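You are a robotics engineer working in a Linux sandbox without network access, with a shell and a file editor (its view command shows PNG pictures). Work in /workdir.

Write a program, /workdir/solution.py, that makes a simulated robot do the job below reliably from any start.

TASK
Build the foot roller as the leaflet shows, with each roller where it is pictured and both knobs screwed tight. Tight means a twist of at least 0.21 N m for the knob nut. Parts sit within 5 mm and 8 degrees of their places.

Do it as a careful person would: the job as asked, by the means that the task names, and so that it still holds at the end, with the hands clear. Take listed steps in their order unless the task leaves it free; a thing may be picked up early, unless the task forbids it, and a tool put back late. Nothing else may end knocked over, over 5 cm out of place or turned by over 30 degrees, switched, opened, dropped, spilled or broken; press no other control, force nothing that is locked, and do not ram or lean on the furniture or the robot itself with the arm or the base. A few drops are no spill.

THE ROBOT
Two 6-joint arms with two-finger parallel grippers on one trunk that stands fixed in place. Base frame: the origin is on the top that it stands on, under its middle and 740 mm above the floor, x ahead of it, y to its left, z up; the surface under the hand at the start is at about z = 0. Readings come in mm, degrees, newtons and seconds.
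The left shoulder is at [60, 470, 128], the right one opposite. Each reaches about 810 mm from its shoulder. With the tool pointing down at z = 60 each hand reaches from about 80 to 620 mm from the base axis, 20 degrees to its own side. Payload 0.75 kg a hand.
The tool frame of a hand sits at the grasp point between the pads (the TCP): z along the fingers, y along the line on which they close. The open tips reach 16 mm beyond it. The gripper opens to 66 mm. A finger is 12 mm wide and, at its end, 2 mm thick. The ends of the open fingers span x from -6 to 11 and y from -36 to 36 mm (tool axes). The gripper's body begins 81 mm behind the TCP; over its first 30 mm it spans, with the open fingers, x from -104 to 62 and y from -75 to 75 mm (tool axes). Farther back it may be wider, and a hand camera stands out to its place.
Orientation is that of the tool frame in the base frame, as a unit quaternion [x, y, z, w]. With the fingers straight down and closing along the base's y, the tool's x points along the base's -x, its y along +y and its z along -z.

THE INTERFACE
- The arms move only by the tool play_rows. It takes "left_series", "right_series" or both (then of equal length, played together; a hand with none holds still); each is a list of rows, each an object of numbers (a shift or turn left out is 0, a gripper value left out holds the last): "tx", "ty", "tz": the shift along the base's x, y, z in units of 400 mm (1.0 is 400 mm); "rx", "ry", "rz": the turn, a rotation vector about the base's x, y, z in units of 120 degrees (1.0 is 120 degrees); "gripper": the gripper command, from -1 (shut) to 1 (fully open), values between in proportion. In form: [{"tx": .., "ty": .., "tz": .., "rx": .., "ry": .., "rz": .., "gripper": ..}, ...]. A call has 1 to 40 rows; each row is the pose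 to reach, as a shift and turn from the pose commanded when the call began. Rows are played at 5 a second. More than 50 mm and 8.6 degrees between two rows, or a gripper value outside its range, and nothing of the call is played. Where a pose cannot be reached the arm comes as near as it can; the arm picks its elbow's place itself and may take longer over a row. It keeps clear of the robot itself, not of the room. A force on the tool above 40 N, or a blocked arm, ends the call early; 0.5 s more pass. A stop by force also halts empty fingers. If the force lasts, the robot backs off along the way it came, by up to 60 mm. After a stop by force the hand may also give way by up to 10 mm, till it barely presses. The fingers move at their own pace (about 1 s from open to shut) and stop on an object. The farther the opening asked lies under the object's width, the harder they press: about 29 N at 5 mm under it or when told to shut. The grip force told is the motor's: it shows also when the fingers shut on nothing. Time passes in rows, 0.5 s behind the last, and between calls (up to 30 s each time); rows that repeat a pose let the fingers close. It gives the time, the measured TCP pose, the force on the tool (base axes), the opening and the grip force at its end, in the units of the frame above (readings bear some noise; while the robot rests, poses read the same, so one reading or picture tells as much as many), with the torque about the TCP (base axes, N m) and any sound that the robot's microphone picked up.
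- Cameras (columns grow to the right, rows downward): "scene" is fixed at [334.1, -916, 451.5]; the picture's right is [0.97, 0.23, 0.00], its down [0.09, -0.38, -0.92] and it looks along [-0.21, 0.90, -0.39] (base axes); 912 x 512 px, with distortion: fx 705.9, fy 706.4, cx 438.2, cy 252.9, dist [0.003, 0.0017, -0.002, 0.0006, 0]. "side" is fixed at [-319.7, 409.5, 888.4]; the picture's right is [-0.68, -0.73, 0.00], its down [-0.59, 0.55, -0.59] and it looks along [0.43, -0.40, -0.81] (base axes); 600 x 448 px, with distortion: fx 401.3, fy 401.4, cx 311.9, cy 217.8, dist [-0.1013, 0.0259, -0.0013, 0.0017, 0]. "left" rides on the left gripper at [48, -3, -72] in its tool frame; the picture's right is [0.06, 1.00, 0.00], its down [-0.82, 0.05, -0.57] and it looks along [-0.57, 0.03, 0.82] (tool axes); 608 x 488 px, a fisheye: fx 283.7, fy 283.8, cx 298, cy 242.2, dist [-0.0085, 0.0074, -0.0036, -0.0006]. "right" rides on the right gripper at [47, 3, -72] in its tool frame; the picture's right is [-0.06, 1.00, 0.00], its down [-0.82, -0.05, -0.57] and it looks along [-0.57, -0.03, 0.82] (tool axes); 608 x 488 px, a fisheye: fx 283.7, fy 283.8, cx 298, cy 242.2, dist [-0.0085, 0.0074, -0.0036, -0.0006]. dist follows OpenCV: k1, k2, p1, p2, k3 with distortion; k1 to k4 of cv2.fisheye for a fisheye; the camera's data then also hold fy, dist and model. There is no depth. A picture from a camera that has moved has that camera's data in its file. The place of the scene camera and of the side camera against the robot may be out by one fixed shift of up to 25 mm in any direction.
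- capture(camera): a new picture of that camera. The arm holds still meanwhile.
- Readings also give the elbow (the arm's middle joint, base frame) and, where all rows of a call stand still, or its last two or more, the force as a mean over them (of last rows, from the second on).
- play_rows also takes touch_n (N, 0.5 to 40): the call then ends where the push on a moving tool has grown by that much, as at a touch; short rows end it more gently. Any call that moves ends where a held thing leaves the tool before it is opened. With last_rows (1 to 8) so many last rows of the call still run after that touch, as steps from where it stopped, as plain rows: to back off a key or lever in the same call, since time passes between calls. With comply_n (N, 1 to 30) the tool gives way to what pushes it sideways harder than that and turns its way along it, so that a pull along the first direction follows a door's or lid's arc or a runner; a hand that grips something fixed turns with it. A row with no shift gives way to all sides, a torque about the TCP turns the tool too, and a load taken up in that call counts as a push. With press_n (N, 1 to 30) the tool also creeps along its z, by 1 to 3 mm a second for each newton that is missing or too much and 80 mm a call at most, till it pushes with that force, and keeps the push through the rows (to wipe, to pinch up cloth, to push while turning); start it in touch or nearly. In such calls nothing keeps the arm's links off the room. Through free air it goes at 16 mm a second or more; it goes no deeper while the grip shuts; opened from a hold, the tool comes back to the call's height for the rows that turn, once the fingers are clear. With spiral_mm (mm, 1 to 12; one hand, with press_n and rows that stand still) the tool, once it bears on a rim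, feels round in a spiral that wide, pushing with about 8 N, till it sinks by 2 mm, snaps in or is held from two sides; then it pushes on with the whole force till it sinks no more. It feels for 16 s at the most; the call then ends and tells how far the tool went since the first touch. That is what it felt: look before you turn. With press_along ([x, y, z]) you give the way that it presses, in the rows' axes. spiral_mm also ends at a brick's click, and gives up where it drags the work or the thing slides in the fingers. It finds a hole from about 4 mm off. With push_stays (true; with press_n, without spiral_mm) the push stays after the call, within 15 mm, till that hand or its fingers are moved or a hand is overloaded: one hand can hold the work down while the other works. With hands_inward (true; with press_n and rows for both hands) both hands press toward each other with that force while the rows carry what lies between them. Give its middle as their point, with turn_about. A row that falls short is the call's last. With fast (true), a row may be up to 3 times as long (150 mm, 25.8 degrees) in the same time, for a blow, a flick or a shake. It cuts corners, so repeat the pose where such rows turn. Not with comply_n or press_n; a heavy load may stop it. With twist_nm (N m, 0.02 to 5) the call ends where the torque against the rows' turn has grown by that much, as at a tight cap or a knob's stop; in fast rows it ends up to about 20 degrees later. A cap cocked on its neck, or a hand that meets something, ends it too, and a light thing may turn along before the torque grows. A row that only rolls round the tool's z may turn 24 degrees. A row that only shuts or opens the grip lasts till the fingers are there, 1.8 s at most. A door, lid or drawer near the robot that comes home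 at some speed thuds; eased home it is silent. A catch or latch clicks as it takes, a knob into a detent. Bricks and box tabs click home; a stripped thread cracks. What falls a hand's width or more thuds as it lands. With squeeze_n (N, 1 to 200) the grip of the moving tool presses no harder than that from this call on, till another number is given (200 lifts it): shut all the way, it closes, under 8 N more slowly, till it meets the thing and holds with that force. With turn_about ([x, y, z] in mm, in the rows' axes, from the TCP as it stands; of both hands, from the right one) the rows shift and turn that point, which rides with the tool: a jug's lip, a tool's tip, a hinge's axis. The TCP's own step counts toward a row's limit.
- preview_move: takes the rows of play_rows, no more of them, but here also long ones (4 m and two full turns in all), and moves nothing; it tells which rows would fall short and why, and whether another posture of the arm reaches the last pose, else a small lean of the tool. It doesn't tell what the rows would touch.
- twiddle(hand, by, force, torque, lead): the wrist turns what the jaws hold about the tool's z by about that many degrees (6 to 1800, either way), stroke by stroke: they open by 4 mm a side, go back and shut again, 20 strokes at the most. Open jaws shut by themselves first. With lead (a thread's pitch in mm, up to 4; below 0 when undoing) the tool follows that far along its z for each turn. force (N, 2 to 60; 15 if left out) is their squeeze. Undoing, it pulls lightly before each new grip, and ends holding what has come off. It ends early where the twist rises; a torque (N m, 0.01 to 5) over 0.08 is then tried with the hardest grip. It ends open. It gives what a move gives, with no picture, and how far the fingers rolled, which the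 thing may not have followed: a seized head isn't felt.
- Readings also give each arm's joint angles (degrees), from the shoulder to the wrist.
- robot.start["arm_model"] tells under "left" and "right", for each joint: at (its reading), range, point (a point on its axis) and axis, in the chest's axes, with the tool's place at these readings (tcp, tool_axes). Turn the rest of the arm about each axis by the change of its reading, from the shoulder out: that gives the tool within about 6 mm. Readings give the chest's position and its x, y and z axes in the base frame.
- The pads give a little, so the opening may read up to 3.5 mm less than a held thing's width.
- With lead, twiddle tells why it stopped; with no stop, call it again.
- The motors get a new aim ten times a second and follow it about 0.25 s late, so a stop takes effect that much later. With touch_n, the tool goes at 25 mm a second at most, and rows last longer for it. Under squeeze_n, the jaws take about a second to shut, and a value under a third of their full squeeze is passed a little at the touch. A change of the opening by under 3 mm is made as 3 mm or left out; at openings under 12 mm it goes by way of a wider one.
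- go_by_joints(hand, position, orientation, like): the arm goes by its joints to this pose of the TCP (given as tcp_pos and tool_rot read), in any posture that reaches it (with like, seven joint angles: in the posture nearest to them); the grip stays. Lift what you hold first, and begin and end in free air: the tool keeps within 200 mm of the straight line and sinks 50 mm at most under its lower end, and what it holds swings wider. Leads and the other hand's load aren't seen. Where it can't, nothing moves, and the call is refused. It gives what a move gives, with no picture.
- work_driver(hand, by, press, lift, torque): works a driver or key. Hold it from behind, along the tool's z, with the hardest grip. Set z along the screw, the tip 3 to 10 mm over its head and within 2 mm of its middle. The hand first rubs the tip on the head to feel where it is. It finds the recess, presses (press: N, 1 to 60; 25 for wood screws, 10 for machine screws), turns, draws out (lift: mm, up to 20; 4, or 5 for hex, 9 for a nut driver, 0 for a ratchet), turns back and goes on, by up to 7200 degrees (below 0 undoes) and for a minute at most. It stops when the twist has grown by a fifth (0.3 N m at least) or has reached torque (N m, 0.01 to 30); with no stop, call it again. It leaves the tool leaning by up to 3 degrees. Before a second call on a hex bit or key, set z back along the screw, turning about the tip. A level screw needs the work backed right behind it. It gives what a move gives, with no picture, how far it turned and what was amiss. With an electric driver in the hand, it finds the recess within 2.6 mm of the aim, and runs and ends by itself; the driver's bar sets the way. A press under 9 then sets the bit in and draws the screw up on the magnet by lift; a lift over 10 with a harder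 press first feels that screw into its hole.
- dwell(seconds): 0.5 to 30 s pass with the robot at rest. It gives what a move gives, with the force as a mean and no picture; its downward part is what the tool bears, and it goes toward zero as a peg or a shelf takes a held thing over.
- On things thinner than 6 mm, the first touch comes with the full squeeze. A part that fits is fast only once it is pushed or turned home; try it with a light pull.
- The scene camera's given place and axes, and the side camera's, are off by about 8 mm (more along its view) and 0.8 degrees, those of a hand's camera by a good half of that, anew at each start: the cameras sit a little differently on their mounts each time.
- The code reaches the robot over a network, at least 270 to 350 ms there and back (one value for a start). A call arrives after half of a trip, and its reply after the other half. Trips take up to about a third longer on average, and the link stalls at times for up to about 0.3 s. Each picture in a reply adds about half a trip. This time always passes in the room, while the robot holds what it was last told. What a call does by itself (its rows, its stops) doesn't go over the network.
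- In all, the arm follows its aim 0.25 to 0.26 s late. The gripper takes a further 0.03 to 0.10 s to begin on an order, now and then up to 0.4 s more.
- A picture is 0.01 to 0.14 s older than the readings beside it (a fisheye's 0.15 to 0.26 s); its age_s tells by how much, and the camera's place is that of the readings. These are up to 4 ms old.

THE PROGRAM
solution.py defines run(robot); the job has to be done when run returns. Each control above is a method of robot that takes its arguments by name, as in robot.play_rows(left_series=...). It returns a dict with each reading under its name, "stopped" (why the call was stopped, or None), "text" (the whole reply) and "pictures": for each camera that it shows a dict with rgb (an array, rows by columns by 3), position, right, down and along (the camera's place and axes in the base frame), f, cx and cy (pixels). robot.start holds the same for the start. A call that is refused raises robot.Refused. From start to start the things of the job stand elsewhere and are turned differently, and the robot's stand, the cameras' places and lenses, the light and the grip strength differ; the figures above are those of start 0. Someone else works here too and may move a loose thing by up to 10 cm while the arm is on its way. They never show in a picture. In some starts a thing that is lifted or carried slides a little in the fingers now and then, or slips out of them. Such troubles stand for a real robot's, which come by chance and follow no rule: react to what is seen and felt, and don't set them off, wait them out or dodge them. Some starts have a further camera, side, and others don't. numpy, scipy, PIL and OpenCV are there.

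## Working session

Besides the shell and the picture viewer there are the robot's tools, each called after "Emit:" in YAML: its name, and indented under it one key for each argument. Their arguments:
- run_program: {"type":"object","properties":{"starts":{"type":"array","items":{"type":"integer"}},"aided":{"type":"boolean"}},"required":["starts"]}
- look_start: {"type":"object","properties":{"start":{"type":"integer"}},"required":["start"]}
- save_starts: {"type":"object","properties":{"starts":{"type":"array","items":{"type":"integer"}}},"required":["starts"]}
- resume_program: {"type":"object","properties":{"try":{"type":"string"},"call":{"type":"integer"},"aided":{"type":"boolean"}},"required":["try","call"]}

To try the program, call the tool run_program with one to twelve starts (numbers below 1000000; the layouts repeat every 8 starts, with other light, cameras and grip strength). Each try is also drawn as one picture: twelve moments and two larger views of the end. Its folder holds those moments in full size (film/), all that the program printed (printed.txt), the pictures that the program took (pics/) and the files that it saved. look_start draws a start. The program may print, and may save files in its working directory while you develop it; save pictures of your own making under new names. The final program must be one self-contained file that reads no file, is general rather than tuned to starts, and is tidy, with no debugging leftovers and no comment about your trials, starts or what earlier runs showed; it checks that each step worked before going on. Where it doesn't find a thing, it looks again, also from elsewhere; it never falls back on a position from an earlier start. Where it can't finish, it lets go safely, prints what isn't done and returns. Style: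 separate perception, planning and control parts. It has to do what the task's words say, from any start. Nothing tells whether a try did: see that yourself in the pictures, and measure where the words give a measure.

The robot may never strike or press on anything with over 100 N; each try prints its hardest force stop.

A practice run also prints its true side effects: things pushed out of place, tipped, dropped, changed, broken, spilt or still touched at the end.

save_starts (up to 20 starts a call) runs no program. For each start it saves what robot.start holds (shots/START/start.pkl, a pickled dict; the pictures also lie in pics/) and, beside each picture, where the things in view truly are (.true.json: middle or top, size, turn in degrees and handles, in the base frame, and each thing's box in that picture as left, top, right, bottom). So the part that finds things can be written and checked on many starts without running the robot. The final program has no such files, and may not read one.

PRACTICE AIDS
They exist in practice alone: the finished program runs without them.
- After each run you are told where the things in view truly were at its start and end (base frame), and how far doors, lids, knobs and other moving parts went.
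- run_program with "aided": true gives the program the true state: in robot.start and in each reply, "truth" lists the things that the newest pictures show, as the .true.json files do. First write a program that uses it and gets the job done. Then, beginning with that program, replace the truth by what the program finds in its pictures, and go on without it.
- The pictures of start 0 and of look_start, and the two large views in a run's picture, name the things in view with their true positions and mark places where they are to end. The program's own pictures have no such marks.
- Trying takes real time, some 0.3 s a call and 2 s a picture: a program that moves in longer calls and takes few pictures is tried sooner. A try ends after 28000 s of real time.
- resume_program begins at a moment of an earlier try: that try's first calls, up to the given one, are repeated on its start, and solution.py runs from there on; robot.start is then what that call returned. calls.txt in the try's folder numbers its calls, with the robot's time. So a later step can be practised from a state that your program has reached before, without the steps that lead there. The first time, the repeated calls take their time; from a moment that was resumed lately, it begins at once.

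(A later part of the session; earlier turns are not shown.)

```bash
cd /workdir; cat src/m_arm.py src/g_scene.py
```

```text
# ======================================================================================
# Control: one arm
# ======================================================================================


class Arm:
    """Moves a hand to true poses, allowing for the joints' sag and friction."""

    def __init__(self, robot, kinematics):
        self.robot, self.hand, self.kinematics = robot, kinematics.hand, kinematics
        self.body = Thing(GRIPPER, np.eye(4), kinematics)
        self.load = self.grip = self.first_grip = None
        self.squeezing = self.steadying = False
        self.take_readings(robot.start)
        self.forget_aim()

    def take_readings(self, reply):
        self.reply = reply
        self.q = self.kinematics.read_joints(stated_tool(reply, self.hand))
        self.opening = reply[self.hand + "_opening"]
        self.force = np.array(reply.get(self.hand + "_mean force", reply[self.hand + "_force"]))
        self.twist = -self.pose[:3, 2] @ reply[self.hand + "_torque"]
        self._carry()

    def _carry(self):
        self.body.pose = self.pose
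        if self.load is not None:
            self.load.pose = self.pose @ self.grip

    def forget_aim(self):
        self.aim = self.q - self._sag_and_friction(self.q)[0]

    @property
    def pose(self):
        return self.kinematics.tool(self.q)

    @property
    def pushing(self):
        return norm(self.force) > 11

    @property
    def leaning(self):
        return "leant on" in self.reply.get("text", "")

    @staticmethod
    def _sag_and_friction(q):
        """How far each joint hangs from its aim, and how far friction lets it trail either way."""
        slope = np.radians(q[1] + q[2] - 90)
        load = (0.64 * np.sin(np.radians(q[1] + 11.3)) + 0.39 * np.cos(slope)
                + 0.07 * np.cos(slope + np.radians(q[4])))
        return (np.array([0, 0.17 + 1.77 * load, 0.27, 0, 0.08, 0]),
                np.array([0.17, 0.54 + 0.8 * abs(load), 0.36, 0.15, 0.2, 0.18]))

    def play(self, aims, opening=None, **options):
        start = self.kinematics.read_tool(self.aim)
        rows = []
        for aim in aims:
            step = difference(start, self.kinematics.read_tool(aim)) / np.repeat([400, 120], 3)
            rows.append(dict(zip(("tx", "ty", "tz", "rx", "ry", "rz"), map(float, step))))
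            if opening is not None:
                rows[-1]["gripper"] = float(np.clip(2 * opening / FULL_OPENING - 1, -1, 1))
        was_leaning = self.leaning
        try:
            self.take_readings(self.robot.play_rows(**{self.hand + "_series": rows}, **options))
        except self.robot.Refused as refusal:
            raise Trouble(f"a move was refused: {refusal}") from refusal
        self.aim = np.array(aims[-1])
        if self.reply["stopped"]:
            self.forget_aim()
        if self.load is not None and self.opening < self.load.kind.width - 7:
            name, self.load = self.load.kind.name, None
            raise Trouble(f"the {name} slipped out of the fingers")
        if self.leaning and not was_leaning:
            raise Trouble(f"the {self.hand} arm has touched something")

    def follow(self, path, lead=0, rest=1, touching=False):
        """Play joint angles, one set a row.  In free air, learn from where the joints come to rest."""
        sag, friction = self._sag_and_friction(self.q)
        before = last = self.q
        slack = (self.aim - self.q + sag) / friction
        aims = []
        for q in path:
            slack = np.clip(slack + (q - last) / 0.03, -1, 1)
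            if not aims:
                aims += [last - sag + friction * slack * 0.9] * lead
            sag, friction = self._sag_and_friction(q)
            aims.append(q - sag + friction * slack)
            last = q
        aims = self._within_row_limits(aims + aims[-1:] * rest)
        for k in range(0, len(aims), 40):
            self.play(aims[k:k + 40])
            if self.reply["stopped"]:
                reason = self.reply["stopped"]
                self.play([self.aim] * 3)
                raise Trouble(f"the {self.hand} arm was stopped: {reason}")
        if not touching and not self.pushing:
            sag, friction = self._sag_and_friction(self.q)
            slid = (np.abs(self.q - before) > 0.12) & (np.abs(slack) == 1)
            self.aim += 0.7 * slid * (self.q - last)
            self.aim = np.clip(self.aim, self.q - sag - friction - 0.2, self.q - sag + friction + 0.2)

    def _within_row_limits(self, aims):
        rows = []
        for a, b in zip([self.aim] + aims, aims):
            way = difference(self.kinematics.read_tool(a), self.kinematics.read_tool(b))
            rows += list(np.linspace(a, b, int(max(norm(way[:3]) / 46, norm(way[3:]) / 8)) + 2)[1:])
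        return rows

    @staticmethod
    def _eased(length):
        """Shares of a way that is so many full steps long, easing in and out."""
        count = int(np.ceil(1.4 * max(length, 1)))
        shares = np.arange(1, count + 1) / count
        return shares - 0.4 * np.sin(2 * np.pi * shares) / (2 * np.pi)

    def _trace(self, ways, **options):
        """Follow these shifts and turns from the present pose, one a row."""
        path = [self.kinematics.joints(moved(self.pose, way)) for way in ways]
        if any(q is None for q in path):
            raise Trouble("the way is out of reach")
        self.follow(path, **options)

    def move(self, goal, step=25.0, **options):
        """Go along a straight line, by at most one step a row."""
        way = difference(self.pose, goal)
        self._trace(way * self._eased(max(norm(way[:3]) / step, norm(way[3:]) / 5.0))[:, None], **options)

    def wiggle(self, goal, width=2.0):
        """Sink slowly to the goal while circling and twisting, so that chamfers slide into each other."""
        shares = np.linspace(0, 1, 37)[1:, None]
        angles = 9 * np.pi * shares
        sway = np.c_[np.cos(angles), np.sin(angles), np.zeros((len(shares), 3)), 0.45 * np.sin(0.6 * angles)]
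        sway *= width * np.minimum(6 * np.minimum(shares, 1 - shares), 1)
        self._trace(difference(self.pose, goal) * shares + sway, touching=True)

    def travel(self, route):
        """Go through these postures, joint by joint in proportion."""
        fine = np.concatenate([np.linspace(a, b, 25) for a, b in zip(route, route[1:])])
        poses = [self.kinematics.read_tool(q) for q in fine]
        ways = np.array([difference(a, b) for a, b in zip(poses, poses[1:])])
        run = np.r_[0, np.cumsum(np.maximum(norm(ways[:, :3], axis=1) / 32, norm(ways[:, 3:], axis=1) / 6))]
        stops = self._eased(run[-1]) * run[-1]
        self.follow(np.array([np.interp(stops, run, joint) for joint in fine.T]).T, rest=2)

    def settle(self, goal, point=(0, 0, 0), across=0.7, height=1.5, tilt=0.9, spin=3.0, tries=6):
        """Bring a point of the tool to where the goal pose has it, moving as few joints as will do."""
        limits = np.array([across, across, height, tilt, tilt, spin])
        for attempt in range(tries + 1):
            spot = apply(self.pose, point)
            miss = np.r_[apply(goal, point) - spot, difference(self.pose, goal)[3:]] / limits
            if max(norm(miss[:2]), abs(miss[2]), norm(miss[3:5]), abs(miss[5])) < 1:
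                return True
            if attempt == tries or self.pushing or (attempt and "out of reach" in self.reply["text"]):
                return False
            self.follow([self.q + self._best_step(self.kinematics.jacobian(self.q, spot) / limits[:, None], miss)])

    @staticmethod
    def _best_step(slopes, miss):
        """Joints stick and slip, so each either stays or makes a step that is worth its scatter."""
        best, best_cost = np.zeros(6), np.inf
        for chosen in itertools.product((False, True), repeat=6):
            if any(chosen):
                part = slopes[:, chosen]
                step = np.linalg.lstsq(part, miss, rcond=None)[0]
                step = np.sign(step) * np.clip(np.abs(step), 0.2, 3.0)
                cost = np.sum((part @ step - miss) ** 2) + np.sum((0.1 * part) ** 2)
                if cost < best_cost:
                    best, best_cost = np.zeros(6), cost
                    best[list(chosen)] = step
        return best

    def touch_down(self):
        """Sink the last millimetres, till what is held is felt to bear on something."""
        for _ in range(2):
            if self.force[2] < 4:
                self.move(raised(self.pose, -1.5), 1, lead=1, touching=True)

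    def relax(self):
        """Stop pressing on what the hand touches."""
        self.follow([self.q], touching=True)

    def roll(self, angle, step, **options):
        """Turn the last joint alone to this angle."""
        count = int(abs(angle - self.aim[5]) / step) + 1
        self.play(np.linspace(self.aim, np.r_[self.aim[:5], angle], count + 1)[1:], **options)
        if self.reply["stopped"] and not options:
            raise Trouble(f"the {self.hand} wrist was stopped: {self.reply['stopped']}")

    def set_opening(self, opening):
        self.squeezing = opening == 0
        self.play([self.aim] * 2, opening)

    def picture(self):
        return self.robot.capture(camera=self.hand)["pictures"][self.hand]

    def look(self):
        view = View(self.picture(), self.kinematics, self.opening)
        self.q = view.q
        self._carry()
        return view


# ======================================================================================
# Perception: keeping track of the things
# ======================================================================================


class Scene:
    """What is known of the things on the table, on the frame and in the hand."""

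    def __init__(self):
        self.things = []
        self.laid_out = []  # where the kit stood at first: there is table between these spots
        self.mishaps = []   # tool poses at which a step has failed

    def all_of(self, kind):
        return [thing for thing in self.things if thing.kind is kind]

    def beside(self, thing):
        return [other for other in self.things if other is not thing]

    def unused(self, kind):
        return [thing for thing in self.all_of(kind) if thing.carrier is not self.frame]

    def crowding(self, parts):
        """The small loose things that stand close to any of these parts."""
        return [thing for thing in self.things if thing.kind in (*ROLLERS, NUT) and not thing.carrier
                and thing not in parts and any(norm(thing.middle - part.middle) < 100 for part in parts)]

    @property
    def frame(self):
        return self.all_of(FRAME)[0]

    @property
    def missing(self):
        return Counter(KIT) - Counter(thing.kind for thing in self.things)

    def move(self, thing, pose):
        change = pose @ inv(thing.pose)
        for other in self.things:
            if thing in (other, other.carrier):
                other.pose = change @ other.pose

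    def take_stock(self, views):
        """Find what is missing; after the first time, also what has fallen over."""
        overhead, first = Overhead(views), not self.things
        if first:
            self.things += overhead.find({LEAFLET: 1}, self.things)
        self.things += overhead.find(self.missing & Counter([FRAME]), self.things)
        self.things += overhead.find(self.missing - Counter({FRAME: 1, AXLE: 3}), self.things, not first)
        for rack, at in itertools.product(self.all_of(RACK), RACK_SOCKETS):
            if self.missing[AXLE]:
                self.find_on(rack, AXLE, (*at, SOCKET_FLOOR), views)
        self.things += overhead.find(self.missing & Counter({AXLE: 3}), self.things, not first)
        for shelf in [thing for thing in self.things if thing.kind in (*STANDS, CHEEK) and not first]:
            small = Counter({kind: self.missing[kind] for kind in (*ROLLERS, NUT)})
            self.things += Overhead(views, shelf).find(+small, self.things, True)
        if first:
            self.laid_out = [thing.foot[:2] for thing in self.things if thing.kind in KIT]

    def find_on(self, stand, kind, foot, views):
        """Take note of a part at this place on the frame or the rack, if a new one is seen there."""
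        thing = Thing(kind, stand.pose @ shift(*foot), stand)
        if any(norm(other.foot - thing.foot) < 15 for other in self.all_of(kind)):
            return None
        if not self.track_seated(thing, best_views(views, thing.top, 5), 0.44 if kind is AXLE else 0.34):
            return None
        self.things.append(thing)
        return thing

    def review(self, views):
        """Strike off the loose things whose places are seen to be empty, and find what is missing."""
        for thing in list(self.things):
            near = [v for v in best_views(views, thing.middle, 5) if norm(v.eye - thing.foot) < 1.6 * v.eye[2]]
            if thing.carrier or thing.kind not in KIT or not near:
                continue
            if thing.kind in STANDS:
                result = self.fit_whole(thing, near, (2, 2, 0.5, 0, 0, 1))
                if result.count > 80 and result.support < WELL_SEEN - 0.04:
                    self.relocate(thing, views)
            elif colour_share(thing, near, self.things) < (0.45 if len(near) > 1 else 0.25):
                if not self.track(thing, near):
                    self.things.remove(thing)
        if self.missing:
            self.take_stock(views)

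    def fit_whole(self, stand, views, spread, start=None):
        """Fit a stand together with what it carries, beginning at its known pose or at another."""
        pieces, others = list(stand.kind.pieces), []
        for thing in self.beside(stand):
            if thing.carrier is stand and thing.kind is not NUT:
                x, y, z = apply(inv(stand.pose), thing.top) - (0, 0, thing.kind.height)
                pieces += [replace(piece, centre=(x, y), low=piece.low + z, high=piece.high + z,
                                   rough=piece.rough + 0.4) for piece in thing.kind.pieces]
            else:
                others.append(thing)
        whole = Thing(replace(stand.kind, pieces=tuple(pieces)), stand.pose if start is None else start)
        return fit(whole, views, spread, others)

    def fit_stand(self, stand, views):
        covered = any(other.carrier is stand and other.kind in ROLLERS for other in self.things)
        spread = (2.5, 2.5, 0.0 if covered else 0.5, 0, 0, 1.5)
        return fit_board(lambda pose: self.fit_whole(stand, views, spread, pose), stand.pose, 52, 5)

    def track(self, thing, views):
        """Measure a thing on the table anew, near its known place; False if it is not seen there."""
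        if thing.kind in STANDS:
            result = self.fit_stand(thing, views)
            seen = result.count >= 20 and result.support > WELL_SEEN - 0.04 * (result.count > 150)
        else:
            def attempt(pose):
                return fit_loose(replace(thing, pose=pose), views, self.beside(thing), 2.5, 0.5, 2.5)

            result = fit_cheek(attempt, thing.pose) if thing.kind is CHEEK else attempt(thing.pose)
            seen = self._borne_out(thing, result, views, WELL_SEEN - 0.06 * (thing.kind is NUT and not thing.upright))
        if seen:
            self.move(thing, result.pose)
        return seen

    def _borne_out(self, thing, result, views, support):
        share = colour_share(replace(thing, pose=result.pose), views, self.beside(thing))
        return result.count >= 15 and result.support > support and (result.evidence > 20 or not share < 0.2)

    def relocate(self, stand, views):
        """Find the frame or the rack again after it was moved, with all that it carries."""
        known = [thing for thing in self.things if stand not in (thing, thing.carrier)]
        start, best = stand.pose, Fit(stand.pose, WELL_SEEN)
        guesses = Overhead(views).guesses(stand.kind, resting(stand.kind), 6, known, (stand.foot, 160))
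        for pose in [start] + [raised(guess, start[2, 3]) for guess in guesses]:
            self.move(stand, pose if pose[:3, 0] @ start[:3, 0] > 0 else pose @ turn(2, 180))
            near = best_views(views, stand.foot, 6) or views
            for play in (8, 4):
                self.move(stand, self.fit_whole(stand, near, (play, play, 0, 0, 0, play / 2)).pose)
            result = self.fit_stand(stand, near)
            if result.count > 80 and result.support > best.support:
                best = result
        self.move(stand, best.pose)
        return best.count > 0

    def track_seated(self, thing, views, support=0.34):
        """See whether a part sits on its stand; measure how an axle leans and how a nut stands."""
        others = self.beside(thing)
        if thing.kind is AXLE:
            pivot = thing.foot + thing.axis * 8
            upright = standing(*pivot[:2], heading(thing.pose[:3, 0]), pivot[2] - 8)
            propped = any(other.kind in ROLLERS and norm(other.foot - pivot) < 15 for other in others)
            play = 2.2 if propped else 1.2
            result = fit(replace(thing, pose=upright), views, (0.2, 0.2, 0.2, play, play, 0), others, shift(*pivot))
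        elif thing.kind is NUT:
            result = max((fit(replace(thing, pose=raised(thing.pose, -drop) @ turn(2, spin)), views,
                              (2, 2, 2, 0, 0, 8), others) for spin in (0, 20, -20) for drop in (0, 5)),
                         key=lambda rival: rival.evidence)
        elif thing.kind is CHEEK:
            result = max((fit(replace(thing, pose=raised(thing.pose, lift)), views, (2, 2, 2, 0, 1.5, 1), others,
                              thing.pose) for lift in (0, 9)), key=lambda rival: rival.evidence)
            if result.pose[2, 3] > thing.foot[2] + 4:
                return False
        else:
            result = fit(thing, views, (0.8, 0.8, 0.8, 0, 0, 0.4), others)
        seen = self._borne_out(thing, result, views, support)
        if seen and thing.kind in (AXLE, NUT):
            thing.pose = result.pose
        return seen

    def track_held(self, thing, view):
        """Measure how a thing sits in the fingers; it may have slid down or swung between them."""
        pivot = standing(*view.tool[:2, 3], heading(view.tool[:3, 1]) - 90, view.tool[2, 3])
        others = self.beside(thing)

        def attempt(pose, along=1.2):
            return fit(replace(thing, pose=pose), [view], (along, 0.7, 2.5, 0.7, 1.5, 0.7), others, pivot)

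        best = attempt(thing.pose)
        slides = min(thing.crown - pivot[2, 3], 25) + np.arange(-min(thing.kind.height, 35), 15, 7)
        for swings in ((0,), (-10, 10), (-20, 20, -35, 35)):
            tries = [attempt(pivot @ turn(1, angle) @ shift(0, 0, -slide) @ inv(pivot) @ thing.pose)
                     for slide in slides for angle in swings]
            rival = attempt(max(tries + [best], key=lambda result: result.evidence).pose)
            # A nut's outline changes little with a swing, so it fits passably even at a wrong one.
            doubtful = thing.kind is NUT and any(swings) and rival.support < best.support + 0.06
            if rival.evidence > best.evidence + 2 and not doubtful:
                best = rival
            if best.support > (0.75 if thing.kind is NUT else 0.55):
                break
        if thing.kind is CHEEK:
            rival = fit_board(lambda pose: attempt(pose, 4), best.pose, 104, 2)
            best = rival if norm(difference(best.pose, rival.pose)) > 3 and rival.evidence > best.evidence + 1 else best
        if best.support > 0.42:
            thing.pose = best.pose
        return best.support > 0.42
```

```bash
cd /workdir; cat src/b_parts.py; cat dev/t41203.py dev/t41203c.py dev/t41203d.py; cat dev/resume.py dev/recon.py dev/wrap.py dev/wrap2.py dev/build.py
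```

```text
# ======================================================================================
# The kit and its leaflet
# ======================================================================================


@dataclass(frozen=True)
class Piece:
    """A convex solid: a core rectangle, grown by a radius, between two heights."""

    radius: float
    low: float
    high: float
    centre: tuple = (0.0, 0.0)
    core: tuple = (0.0, 0.0)
    colour: str = "steel"
    bevel: float = 0.0
    rough: float = 0.1
    corners: int = 32

    @cached_property
    def points(self):
        angles = (np.arange(self.corners) + 0.5) * 2 * np.pi / self.corners
        ring = np.c_[np.cos(angles), np.sin(angles)]
        levels = ((self.bevel, self.low), (0, self.low + self.bevel),
                  (0, self.high - self.bevel), (self.bevel, self.high))
        return np.concatenate([np.c_[self.centre + np.sign(ring) * self.core + ring * (self.radius - cut),
                                     np.full(len(ring), z)] for cut, z in levels])


@dataclass(frozen=True)
class Hole:
    """The countersunk mouth of a hole, facing up (1) or down (-1)."""

    centre: tuple
    radius: float
    mouth: float
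    facing: int = 1


@dataclass(frozen=True, eq=False)
class Kind:
    """A kind of thing: its width in the grip, and the turns (axis, angle) that it may fall over by."""

    name: str
    pieces: tuple
    holes: tuple = ()
    width: float = 0.0
    tumbles: tuple = ()

    @property
    def height(self):
        return max(piece.high for piece in self.pieces)

    @property
    def colour(self):
        return self.pieces[0].colour


@dataclass(eq=False)
class Thing:
    """A thing in the room.  Its origin is the middle of its foot as it stands upright."""

    kind: Kind
    pose: np.ndarray
    carrier: object = None  # the stand, gripper or arm that it rides on

    @property
    def foot(self):
        return self.pose[:3, 3]

    @property
    def axis(self):
        return self.pose[:3, 2]

    @property
    def middle(self):
        return self.foot + self.axis * self.kind.height / 2

    @property
    def top(self):
        return self.foot + self.axis * self.kind.height

    @property
    def core(self):
        """The middle of its main piece."""
        return apply(self.pose, self.kind.pieces[0].points.mean(0))

    @property
    def heights(self):
        return np.concatenate([apply(self.pose, piece.points)[:, 2] for piece in self.kind.pieces])

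    @property
    def crown(self):
        return self.heights.max()

    @property
    def upright(self):
        return self.axis[2] > 0.95


def roller(name, colour, height, radius, rough):
    return Kind(name, (Piece(radius, 0, height, colour=colour, bevel=2.7, rough=rough),),
                (Hole((0, 0, height), 6.55, 8.1), Hole((0, 0, 0), 6.55, 8.1, -1)), 37.0, ((1, 90),))


# In the axes of the frame and of the cheek, the green label faces -y and x runs from left to right.
SOCKETS = ((-51.8, 8.7), (0.0, 8.7), (51.8, 8.7))
STUDS = ((-96.7, -6.1), (96.7, -6.1))
RACK_SOCKETS = ((-46.0, 0.0), (0.0, 0.0), (46.0, 0.0))
SOCKET_FLOOR, BOARD_TOP, SHOULDER, STUD_TOP = 5.0, 20.0, 131.0, 163.0
AXLE_TOP, THREAD_START, CHEEK_TOP = 141.0, 157.0, SHOULDER + BOARD_TOP

BOARD = Piece(10.7, 0, BOARD_TOP, core=(103.9, 13.2), colour="wood", bevel=0.8)
FRAME = Kind("frame", (BOARD, *(Piece(6, BOARD_TOP, SHOULDER, at, bevel=0.5) for at in STUDS),
                       *(Piece(3, SHOULDER, STUD_TOP, at, bevel=0.7) for at in STUDS)),
             tuple(Hole((*at, BOARD_TOP), 6.3, 8.0) for at in SOCKETS))
CHEEK = Kind("top cheek", (BOARD,), (*(Hole((*at, BOARD_TOP), 3.3, 5.3) for at in STUDS),
                                     *(Hole((*at, 0), 3.3, 5.3, -1) for at in STUDS),
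                                     *(Hole((*at, 0), 6.3, 8.0, -1) for at in SOCKETS)),
             48.0, ((0, 180), (0, 90), (0, -90)))
RACK = Kind("rack", (Piece(4, 0, 28, core=(66, 20), colour="yellow", bevel=1.0),))
AXLE = Kind("axle", (Piece(6, 0, 136, bevel=2.0),), (), 12.0, ((1, 90),))
NUT = Kind("knob nut", (Piece(16.3, 13, 25, colour="grey", bevel=1.5, rough=0.5, corners=6),
                        Piece(8.25, 0, 13, colour="grey")), (), 30.0, ((1, 180), (1, 90), (1, 64)))
RIBBED = roller("ribbed roller", "wood", 27, 18.6, 0.4)
KNOBBED = roller("knobbed roller", "brown", 27, 17.9, 0.9)
LONG = roller("long roller", "red", 54, 18.3, 0.4)
ROLLERS = (RIBBED, KNOBBED, LONG)
ROUND = (*ROLLERS, AXLE)  # alike from all sides and either way up
STANDS = (FRAME, RACK)
LEAFLET = Kind("leaflet", (Piece(0.5, -1, 0, (0, 149), (209.5, 148.5), rough=0.5, corners=4),))
LEAFLET_SLOPE = 60.0
KIT = {FRAME: 1, RACK: 1, CHEEK: 1, AXLE: 3, RIBBED: 4, KNOBBED: 4, LONG: 2, NUT: 2}

# Steps 3 to 6 of the leaflet: which roller goes on which axle (left, middle, right).
ROLLER_STEPS = (((0, RIBBED), (1, LONG), (2, KNOBBED)), ((0, KNOBBED), (2, RIBBED)),
                ((0, RIBBED), (1, LONG), (2, KNOBBED)), ((0, KNOBBED), (2, RIBBED)))


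class Solids:
    """The pieces of several things, for asking about distances and lines of sight."""

    def __init__(self, things):
        pairs = [(thing, piece) for thing in things for piece in thing.kind.pieces]
        self.frames = np.array([inv(t.pose @ shift(*p.centre, (p.low + p.high) / 2)) for t, p in pairs])
        self.core = np.array([p.core for _, p in pairs])[:, None]
        self.radius = np.array([p.radius for _, p in pairs])[:, None]
        self.half = np.array([(p.high - p.low) / 2 for _, p in pairs])[:, None]

    def _local(self, points):
        return points @ self.frames[:, :3, :3].transpose(0, 2, 1) + self.frames[:, None, :3, 3]

    def distance(self, points):
        """Each point's distance from the nearest piece; below zero inside one."""
        local = np.abs(self._local(points))
        flat = np.maximum(local[..., :2] - self.core, 0)
        side, over = np.hypot(flat[..., 0], flat[..., 1]) - self.radius, local[..., 2] - self.half
        return (np.hypot(np.maximum(side, 0), np.maximum(over, 0))
                + np.minimum(np.maximum(side, over), 0)).min(0)

    def hide(self, points, eye, margin):
        """For each piece, grown by a margin, the points that it hides from the eye."""
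        start = self._local(points)
        way = self._local(eye[None]) - start + 1e-9
        radius = self.radius + margin
        box = np.concatenate([self.core + radius[..., None], self.half[..., None] + margin], axis=-1)
        one, two = (-box - start) / way, (box - start) / way
        enter, leave = np.minimum(one, two).max(-1).clip(0), np.maximum(one, two).min(-1).clip(None, 1)
        nearest = np.clip(-(start * way)[..., :2].sum(-1) / (way ** 2)[..., :2].sum(-1), enter, leave)
        inside = False
        for share in (nearest, (enter + leave) / 2):
            flat = np.abs(start + way * share[..., None])[..., :2] - self.core
            inside = inside | (norm(np.maximum(flat, 0), axis=-1) < radius)
        return inside & (enter < leave)


from recon import *
K,V,F=recon('037_start41203',41203); sc=Scene(); sc.take_stock(V)
for t in sc.things:
    if t.kind in (NUT,FRAME,RACK,LEAFLET): print(t.kind.name,vec(t.pose))
ns=sorted(F); last=[n for n in ns if 720<=n<=775]; print(last)
W=[load_view(F[n],K) for n in last]
sc.things=[t for t in sc.things if t.kind in (FRAME,RACK,LEAFLET)]
fr=sc.frame
for p in leaflet_places()[:-1]:
    sc.things.append(Thing(p.kind,p.pose(fr,151 if p.kind is NUT else p.foot[2]),fr))
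print(sc.track(fr,best_views(W,fr.middle,4)),vec(fr.pose)); sc.take_stock(W)
for t in sc.unused(NUT): print('nut',vec(t.pose))
pickle.dump(({h:(K[h].shoulder,K[h].mount,K[h].errors) for h in K},[(t.kind.name,t.pose,t.carrier.kind.name if t.carrier else None) for t in sc.things],sc.laid_out),open('/tmp/r41203.pkl','wb'))
n=sc.unused(NUT)[0]
ims=[draw(v,[n],sc.things,at=n.middle,rad=110) for v in best_views(W,n.middle,4)]
mont(ims,'/tmp/a.png',4)
from S import *
Kd,dump,laid=pickle.load(open('/tmp/r41203.pkl','rb')); K={}
for h,(s,m,e) in Kd.items(): K[h]=Kinematics(h,s); K[h].mount=m; K[h].set_errors(e)
sc=Scene(); sc.things=Run.things(None,dump); sc.laid_out=laid; arms=list(K.values()); nut=sc.unused(NUT)[0]
full=list(sc.things); built=[t for t in full if t.carrier]
for n in (0,3,8,13,14):
    sc.things=[t for t in full if not t.carrier]+built[:n]; t0=time.time()
    print(n,choose_relay(arms,sc,[nut],nut.foot).cost,round(time.time()-t0,1))
sc.things=full
for lean in (33,45,55,65,75,-33,-45,-55):
  for hold in (21,):
    best=(-99,)
    for k in arms:
      room=Room(k,sc.beside(nut),39)
      for spin in np.arange(0,360,7.5):
        tool=nut.pose@pointing_down((0,0,hold),spin,lean)
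        g=[room.gap_at(raised(tool,z)) for z in (0,20,50,90)]
        best=max(best,(min(g),g[0],k.hand,spin%60,spin))
    print(lean,best)
from S import *
Kd,dump,laid=pickle.load(open('/tmp/r41203.pkl','rb')); K={}
for h,(s,m,e) in Kd.items(): K[h]=Kinematics(h,s); K[h].mount=m; K[h].set_errors(e)
sc=Scene(); sc.things=Run.things(None,dump); sc.laid_out=laid; arms=list(K.values()); nut=sc.unused(NUT)[0]; fr=sc.frame; P=fr.pose
def g(): return min(c+choose_grasp(k,sc,nut,grip).cost for (c,grip),k in itertools.product(upright_grips(NUT),arms))
for d in [(0,30,0),(0,45,0),(0,60,0),(0,75,0),(0,90,0),(-45,0,0),(-70,0,0),(-30,30,0),(-30,30,15),(0,30,15),(0,30,25),(0,45,25),(-30,30,25),(-45,45,0)]:
    sc.move(fr,P@standing(*d)); print(d,round(g(),1),end='; ')
"""python3 resume.py RUN CALL [extra.py ...] : builds a solution.py that goes on from that state"""
import sys,pickle,base64,build
run,call=sys.argv[1],int(sys.argv[2])
c=pickle.load(open(f'/workdir/runs/{run}/cal.pkl','rb'))
blob=base64.b64encode(pickle.dumps(dict({k:c[k] for k in('err','mount','bias','sh')},cast=c.get('cast'),state=c['states'][call],n=call))).decode()
s=build.source('wrap.py')+f"\nRES=pickle.loads(__import__('base64').b64decode('{blob}'))\n"+'''
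KINDS={k.name:k for k in (*KIT,LEAFLET,GRIPPER)}
def make_kinematics(start,h):
    k=Kinematics(h,RES['sh'][h]); k.mount=RES['mount'][h]; k.camera_bias=RES['bias'][h]; k.set_errors(RES['err'][h]); k.camera_cast=RES['cast'][h] if RES['cast'] else np.zeros(3); return k
def _restore(s):
    st=RES['state']; D=[d for d in st['things'] if d[0]!='gripper']; T=[Thing(KINDS[k],p) for k,p,_ in D]
    if s.arm.hand!=st['hand']: s.arm,s.other=s.other,s.arm
    for a in (s.arm,s.other): vars(a).update(st['arms'][a.hand])
    s.scene.things=T+[s.other.body]; vars(s.scene).update(st['extra'])
    for t,(_,_,c) in zip(T,D):
        t.carrier=next((x for x in T if x.kind.name==c),None)
        if c=='gripper':
            a=next((a for a in (s.arm,s.other) if a.hand in st['load']),None)
            if a: a.load,t.carrier=t,a.body
            else: s.scene.things.remove(t)
    for p,d in zip(s.places,st['done']):
        p.done=d
        p.part=next((t for t in T if t.kind is p.kind and t.carrier is s.scene.frame and norm(t.foot-p.pose(s.scene.frame,p.foot[2])[:3,3])<12),None)
Builder.survey=_restore
_c=Builder.complete
Builder.complete=lambda s,p:None if p.done else _c(s,p)
_P=Proxy.__init__
def _p(s,r):
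    _P(s,r); G['n']=RES['n']; s.start=s.dwell(seconds=0.5)
Proxy.__init__=_p
'''+''.join('\n'+open(f).read() for f in sys.argv[3:])
compile(s,'s','exec'); open('/workdir/solution.py','w').write(s)
from S import *
def recon(d,st):
    d='/workdir/runs/'+d; start=pickle.load(open(f'/workdir/shots/{st}/start.pkl','rb')); K={h:make_kinematics(start,h) for h in HANDS}
    fs=sorted([f for f in glob.glob(d+'/pics/*.png') if '/000_' not in f],key=lambda f:int(os.path.basename(f).split('_')[0]))
    for h in HANDS:
        K[h].mount=inv(stated_tool(start,h))@stated_camera(start['pictures'][h]); K[h].set_errors(K[h].errors)
        K[h].camera_cast=colour_cast([load_pic(f) for f in fs[:24] if h in f])
    V=[load_view(f,K) for f in fs[:24]]; C=Calibration(K)
    for v in V: C.add(v)
    print('solved',C.solve())
    return K,V,{int(os.path.basename(f).split('_')[0]):f for f in fs}
if __name__=='__main__':
    print([Run('032_start%d'%s).c['bias'] for s in (170,171,178)])
    K,V,F=recon('033_start5186',5186); sc=Scene(); sc.take_stock(V)
    for t in sc.things: print(t.kind.name,vec(t.pose))
    pickle.dump((K,F,[(t.kind.name,t.pose,t.carrier.kind.name if t.carrier else None) for t in sc.things]),open('/tmp/r5186.pkl','wb')) if 0 else None
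    ims=[]
    for n in (672,674,676,678,682,684,686,688,690,693):
        v=load_view(F[n],K); im=v.rgb.copy(); cv2.circle(im,v.project((271,-52,13)).round().astype(int),25,(255,0,0)); cv2.putText(im,str(n),(10,30),0,1,(255,255,0),2); ims.append(cv2.resize(im,(380,305),interpolation=cv2.INTER_AREA))
    mont(ims,'/tmp/a.png',5)
import pickle,time,functools,traceback
np.set_printoptions(precision=1,suppress=True,linewidth=200,floatmode='fixed')
OUT=open('out.txt','w'); G={'n':0,'t':0,'truth':None,'B':None}; FITS=[]; STATES={}; MOVES=[]
def say(*a): print(f"#{G['n']} {G['t']:.0f}s",*a,file=OUT,flush=True)
class Proxy:
    def __init__(s,r): s.r=r; s.start=r.start; s.Refused=r.Refused
    def __getattr__(s,k):
        f=getattr(s.r,k)
        def g(**a):
            G['B'] and hasattr(G['B'],'places') and _state(G['B']); G['n']+=1; x=f(**a); G['t']=x.get('time_s',G['t']); G['truth']=x.get('truth') or G['truth']
            extra=[l for l in x['text'].split('\n') if l and not l.startswith(('time_s','left_','right_','chest','left joints','right joints'))]
            if k!='capture' and (extra or x.get('stopped')): say('   ',k,'|'.join(extra)[:400])
            return x
        return g
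def vec(p): return np.r_[p[:3,3],heading(p[:3,0]),angle_between(p[:3,2],UP)]
def terr(t):
    c=[x for x in G['truth'] or [] if x['name'].endswith(t.kind.name)]
    if not c: return ''
    x=min(c,key=lambda x:norm(x['centre']-t.middle)); return f"err{t.middle-x['centre']} ttilt {x['tilt']} tyaw {x['yaw']:.0f}"
def hook(cls,name,after=None,before=None):
    f=getattr(cls,name)
    @functools.wraps(f)
    def g(s,*a,**k):
        b=before(s,*a,**k) if before else None
        r=f(s,*a,**k)
        if after: after(s,r,b,*a,**k)
        return r
    setattr(cls,name,g)
_fit=fit
def fit(*a,**k):
    r=_fit(*a,**k); G['fit']=r; G.setdefault('fits',[]).append(r); return r
def dump(sc): return [(t.kind.name,t.pose,t.carrier.kind.name if isinstance(t.carrier,Thing) else None) for t in sc.things]
def rec(tag):
    def before(s,t,vs,*a,**k): G['fits']=[]; return t.pose,dump(s)
    def after(s,r,b,t,vs,*a,**k):
        vs=vs if isinstance(vs,list) else [vs]; f=next((x for x in G['fits'] if np.allclose(x.pose,t.pose)),max(G['fits'],key=lambda x:x.support,default=Fit(t.pose)))
        FITS.append(dict(tag=tag,n=G['n'],kind=t.kind.name,before=b[0],scene=b[1],pose=t.pose,views=[(getattr(v,'n',None),v.hand,v.opening) for v in vs],ok=r,support=f.support,truth=G['truth']))
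        say('  ',tag,t.kind.name,'ok' if r else 'FAIL',f'{f.support:.2f}/{f.count}',vec(t.pose),'d',difference(b[0],f.pose)[:3],terr(t))
    return dict(before=before,after=after)
for n in('track','track_seated','track_held','relocate'): hook(Scene,n,**rec(n))
hook(Scene,'review',before=lambda s,v:list(s.things),after=lambda s,r,b,v:[say('  LOSE',t.kind.name,vec(t.pose)) for t in b if t not in s.things])
hook(Scene,'take_stock',before=lambda s,*a,**k:len(s.things),after=lambda s,r,b,*a,**k:say('  STOCK',[(t.kind.name,vec(t.pose),terr(t)) for t in s.things[b:]] if b else len(s.things),'missing',[k.name for k in +s.missing]))
def _look(s,v,b): v.n=G['n']; G.setdefault('views',{})[v.n]=(v.hand,v.opening)
hook(Arm,'look',after=_look)
def _settle(s,r,b,goal,point=(0,0,0),**k):
    if G['n']>b or not r: say('   settle',r,G['n']-b,apply(goal,point)-apply(s.pose,point),difference(s.pose,goal)[3:],'F',s.force)
hook(Arm,'settle',before=lambda s,*a,**k:G['n'],after=_settle)
def _move(s,r,b,goal,*a,**k):
    if k.get('touching') or s.pushing: say('   move miss',difference(goal,s.pose),'F',s.force,'foot',s.load.foot if s.load else '', 'PUSH' if s.pushing and not k.get('touching') else '')
hook(Arm,'move',after=_move)
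hook(Arm,'play',before=lambda s,*a,**k:(s.q.copy(),s.aim.copy()),after=lambda s,r,b,aims,*a,**k:MOVES.append((G['n'],s.hand,b[0],b[1],np.array(aims),s.q.copy(),s.force,s.load.kind.name if s.load else None,s.opening,G['t'])))
hook(Arm,'set_opening',after=lambda s,r,b,o,**k:o==0 and not G.get('turning') and say('   grip',s.opening,s.reply[s.hand+'_finger_force']))
hook(Arm,'roll',after=lambda s,r,b,a,st,**k:st<20 and say(f'   roll q6 {s.q[5]:.1f} aim {s.aim[5]:.1f} twist {s.twist:.2f} open {s.opening} F',s.force,s.pose[:3,3]))
hook(Builder,'turn_home',before=lambda s,*a:G.__setitem__('turning',1),after=lambda s,*a:(G.__setitem__('turning',0),say(f' TIGHT {s.arm.twist:.2f}')))
hook(Hands,'close_on',before=lambda s,g,*a,**k:say(' close_on',g.thing.kind.name,g.hand,vec(g.pose),f'cost {g.cost:.1f}'))
hook(Hands,'put_down',before=lambda s,g:say(' PUT_DOWN'))
hook(Hands,'search',before=lambda s,g,thorough:say(' SEARCH',g,thorough))
hook(Builder,'line_up',before=lambda s,p,sp,n:say(' line_up',sp,n))
hook(Builder,'complete',before=lambda s,p:say('FILL',p.name))
hook(Builder,'straighten',before=lambda s,a,g:say(' STRAIGHTEN',vec(a.pose)))
hook(Builder,'highest_hole',after=lambda s,r,b,h:say('   highest hole',round(r,1)))
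def _state(s):
    STATES[G['n']]=dict(things=dump(s.scene),done=[p.done for p in s.places],hand=s.arm.hand,arms={a.hand:dict(aim=a.aim.copy(),grip=a.grip,first_grip=a.first_grip,squeezing=a.squeezing,steadying=a.steadying) for a in (s.arm,s.other)},load=[a.hand for a in (s.arm,s.other) if a.load],extra=dict(laid_out=s.scene.laid_out,mishaps=list(s.scene.mishaps)))
_ti=Trouble.__init__
def _t(s,*a): say('TROUBLE',*a); _ti(s,*a)
Trouble.__init__=_t
hook(Builder,'__init__',before=lambda s,r:G.__setitem__('B',s))
_run=run
def run(robot):
    try: _run(Proxy(robot)); say('END',sum(p.done for p in G['B'].places),'cpu',round(time.process_time()))
    except SystemExit: pass
    except BaseException: say('CRASH',traceback.format_exc()); raise
    finally:
        K={k.hand:k for k in G['B'].kinematics}; _state(G['B'])
        pickle.dump(dict(err={h:K[h].errors for h in HANDS},mount={h:K[h].mount for h in HANDS},bias={h:K[h].camera_bias for h in HANDS},cast={h:K[h].camera_cast for h in HANDS},sh={h:K[h].shoulder for h in HANDS},fits=FITS,states=STATES,moves=MOVES,views=G.get('views')),open('cal.pkl','wb'))
hook(Arm,'wiggle',after=lambda s,r,b,goal,*a:say('   wiggle miss',difference(goal,s.pose),'F',s.force,'foot',s.load.foot))
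import pickle,time,functools,traceback
np.set_printoptions(precision=1,suppress=True,linewidth=200,floatmode='fixed')
OUT=open('out.txt','w'); G={'n':0,'t':0,'truth':None,'B':None}; FITS=[]; STATES={}; MOVES=[]
def say(*a): print(f"#{G['n']} {G['t']:.0f}s",*a,file=OUT,flush=True)
class Proxy:
    def __init__(s,r): s.r=r; s.start=r.start; s.Refused=r.Refused
    def __getattr__(s,k):
        f=getattr(s.r,k)
        def g(**a):
            G['B'] and hasattr(G['B'],'places') and _state(G['B']); G['n']+=1; x=f(**a); G['t']=x.get('time_s',G['t']); G['truth']=x.get('truth') or G['truth']
            extra=[l for l in x['text'].split('\n') if l and not l.startswith(('time_s','left_','right_','chest','left joints','right joints'))]
            if k!='capture' and (extra or x.get('stopped')): say('   ',k,'|'.join(extra)[:400])
            return x
        return g
def vec(p): return np.r_[p[:3,3],heading(p[:3,0]),angle_between(p[:3,2],UP)]
def terr(t):
    c=[x for x in G['truth'] or [] if x['name'].endswith(t.kind.name)]
    if not c: return ''
    x=min(c,key=lambda x:norm(x['centre']-t.middle)); return f"err{t.middle-x['centre']} ttilt {x['tilt']} tyaw {x['yaw']:.0f}"
def hook(cls,name,after=None,before=None):
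    f=getattr(cls,name)
    @functools.wraps(f)
    def g(s,*a,**k):
        b=before(s,*a,**k) if before else None
        r=f(s,*a,**k)
        if after: after(s,r,b,*a,**k)
        return r
    setattr(cls,name,g)
_fit=fit
def fit(*a,**k):
    r=_fit(*a,**k); G['fit']=r; G.setdefault('fits',[]).append(r); return r
def dump(sc): return [(t.kind.name,t.pose,t.carrier.kind.name if isinstance(t.carrier,Thing) else None) for t in sc.things]
def rec(tag):
    def before(s,t,vs,*a,**k): G['fits']=[]; return t.pose,dump(s)
    def after(s,r,b,t,vs,*a,**k):
        vs=vs if isinstance(vs,list) else [vs]; f=next((x for x in G['fits'] if np.allclose(x.pose,t.pose)),max(G['fits'],key=lambda x:x.support,default=Fit(t.pose)))
        FITS.append(dict(tag=tag,n=G['n'],kind=t.kind.name,before=b[0],scene=b[1],pose=t.pose,views=[(getattr(v,'n',None),v.hand,v.opening) for v in vs],ok=r,support=f.support,truth=G['truth']))
        say('  ',tag,t.kind.name,'ok' if r else 'FAIL',f'{f.support:.2f}/{f.count}',vec(t.pose),'d',difference(b[0],f.pose)[:3],terr(t))
    return dict(before=before,after=after)
for n in('track','track_seated','track_held','relocate'): hook(Scene,n,**rec(n))
hook(Scene,'review',before=lambda s,v:list(s.things),after=lambda s,r,b,v:[say('  LOSE',t.kind.name,vec(t.pose)) for t in b if t not in s.things])
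hook(Scene,'take_stock',before=lambda s,*a,**k:len(s.things),after=lambda s,r,b,*a,**k:say('  STOCK',[(t.kind.name,vec(t.pose),terr(t)) for t in s.things[b:]] if b else len(s.things),'missing',[k.name for k in +s.missing]))
def _look(s,v,b): v.n=G['n']; G.setdefault('views',{})[v.n]=(v.hand,v.opening)
hook(Arm,'look',after=_look)
def _settle(s,r,b,goal,point=(0,0,0),**k):
    if G['n']>b or not r: say('   settle',r,G['n']-b,apply(goal,point)-apply(s.pose,point),difference(s.pose,goal)[3:],'F',s.force)
hook(Arm,'settle',before=lambda s,*a,**k:G['n'],after=_settle)
def _move(s,r,b,goal,*a,**k):
    if k.get('touching') or s.pushing: say('   move miss',difference(goal,s.pose),'F',s.force,'foot',s.load.foot if s.load else '', 'PUSH' if s.pushing and not k.get('touching') else '')
hook(Arm,'move',after=_move)
hook(Arm,'play',before=lambda s,*a,**k:(s.q.copy(),s.aim.copy()),after=lambda s,r,b,aims,*a,**k:MOVES.append((G['n'],s.hand,b[0],b[1],np.array(aims),s.q.copy(),s.force,s.load.kind.name if s.load else None,s.opening,G['t'])))
hook(Arm,'set_opening',after=lambda s,r,b,o,**k:o==0 and not G.get('turning') and say('   grip',s.opening,s.reply[s.hand+'_finger_force']))
hook(Arm,'roll',after=lambda s,r,b,a,st,**k:st<20 and say(f'   roll q6 {s.q[5]:.1f} aim {s.aim[5]:.1f} twist {s.twist:.2f} open {s.opening} F',s.force,s.pose[:3,3]))
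hook(Builder,'turn_home',before=lambda s,*a:G.__setitem__('turning',1),after=lambda s,*a:(G.__setitem__('turning',0),say(f' TIGHT {s.arm.twist:.2f}')))
hook(Hands,'close_on',before=lambda s,g,*a,**k:say(' close_on',g.thing.kind.name,g.hand,vec(g.pose),f'cost {g.cost:.1f}'))
hook(Hands,'put_down',before=lambda s,g:say(' PUT_DOWN'))
hook(Hands,'search',before=lambda s,g,thorough:say(' SEARCH',g,thorough))
hook(Builder,'line_up',before=lambda s,p,sp,n:say(' line_up',sp,n))
hook(Builder,'complete',before=lambda s,p:say('FILL',p.name))
hook(Builder,'straighten',before=lambda s,a,g:say(' STRAIGHTEN',vec(a.pose)))
hook(Builder,'highest_hole',after=lambda s,r,b,h:say('   highest hole',round(r,1)))
def _state(s):
    STATES[G['n']]=dict(things=dump(s.scene),done=[p.done for p in s.places],hand=s.arm.hand,arms={a.hand:dict(aim=a.aim.copy(),grip=a.grip,first_grip=a.first_grip,squeezing=a.squeezing,steadying=a.steadying) for a in (s.arm,s.other)},load=[a.hand for a in (s.arm,s.other) if a.load],extra=dict(laid_out=s.scene.laid_out,mishaps=list(s.scene.mishaps)))
_ti=Trouble.__init__
def _t(s,*a): say('TROUBLE',*a); _ti(s,*a)
Trouble.__init__=_t
hook(Builder,'__init__',before=lambda s,r:G.__setitem__('B',s))
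_run=run
def run(robot):
    try: _run(Proxy(robot)); say('END',sum(p.done for p in G['B'].places),'cpu',round(time.process_time()))
    except SystemExit: pass
    except BaseException: say('CRASH',traceback.format_exc()); raise
    finally:
        K={k.hand:k for k in G['B'].kinematics}; _state(G['B'])
        pickle.dump(dict(err={h:K[h].errors for h in HANDS},mount={h:K[h].mount for h in HANDS},bias={h:K[h].camera_bias for h in HANDS},cast={h:K[h].camera_cast for h in HANDS},sh={h:K[h].shoulder for h in HANDS},fits=FITS,states=STATES,moves=MOVES,views=G.get('views')),open('cal.pkl','wb'))
hook(Arm,'wiggle',after=lambda s,r,b,goal,*a:say('   wiggle miss',difference(goal,s.pose),'F',s.force,'foot',s.load.foot))
def _phantom(s,p):
    if p.kind is CHEEK and 'inject' not in G:
        G['inject']=mode=int(abs(s.kinematics[0].errors).sum()*1000)%3; t=s.scene.unused(CHEEK)[0]; say('INJECT',mode,vec(t.pose))
        t.pose=t.pose@turn(2,180) if mode==0 else shift(2000,0,0)@t.pose
hook(Builder,'fetch',before=_phantom)
import glob,sys,os
def source(extra=None,upto='z'):
    s=''.join(open(f).read() for f in sorted(glob.glob('/workdir/src/*.py')) if os.path.basename(f)[0]<=upto)
    return s+('\n\n'+open(extra).read() if extra else '')
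if __name__=='__main__':
    s=source(*sys.argv[1:]).rstrip()+'\n'; compile(s,'s','exec'); open('/workdir/solution.py','w').write(s)
```

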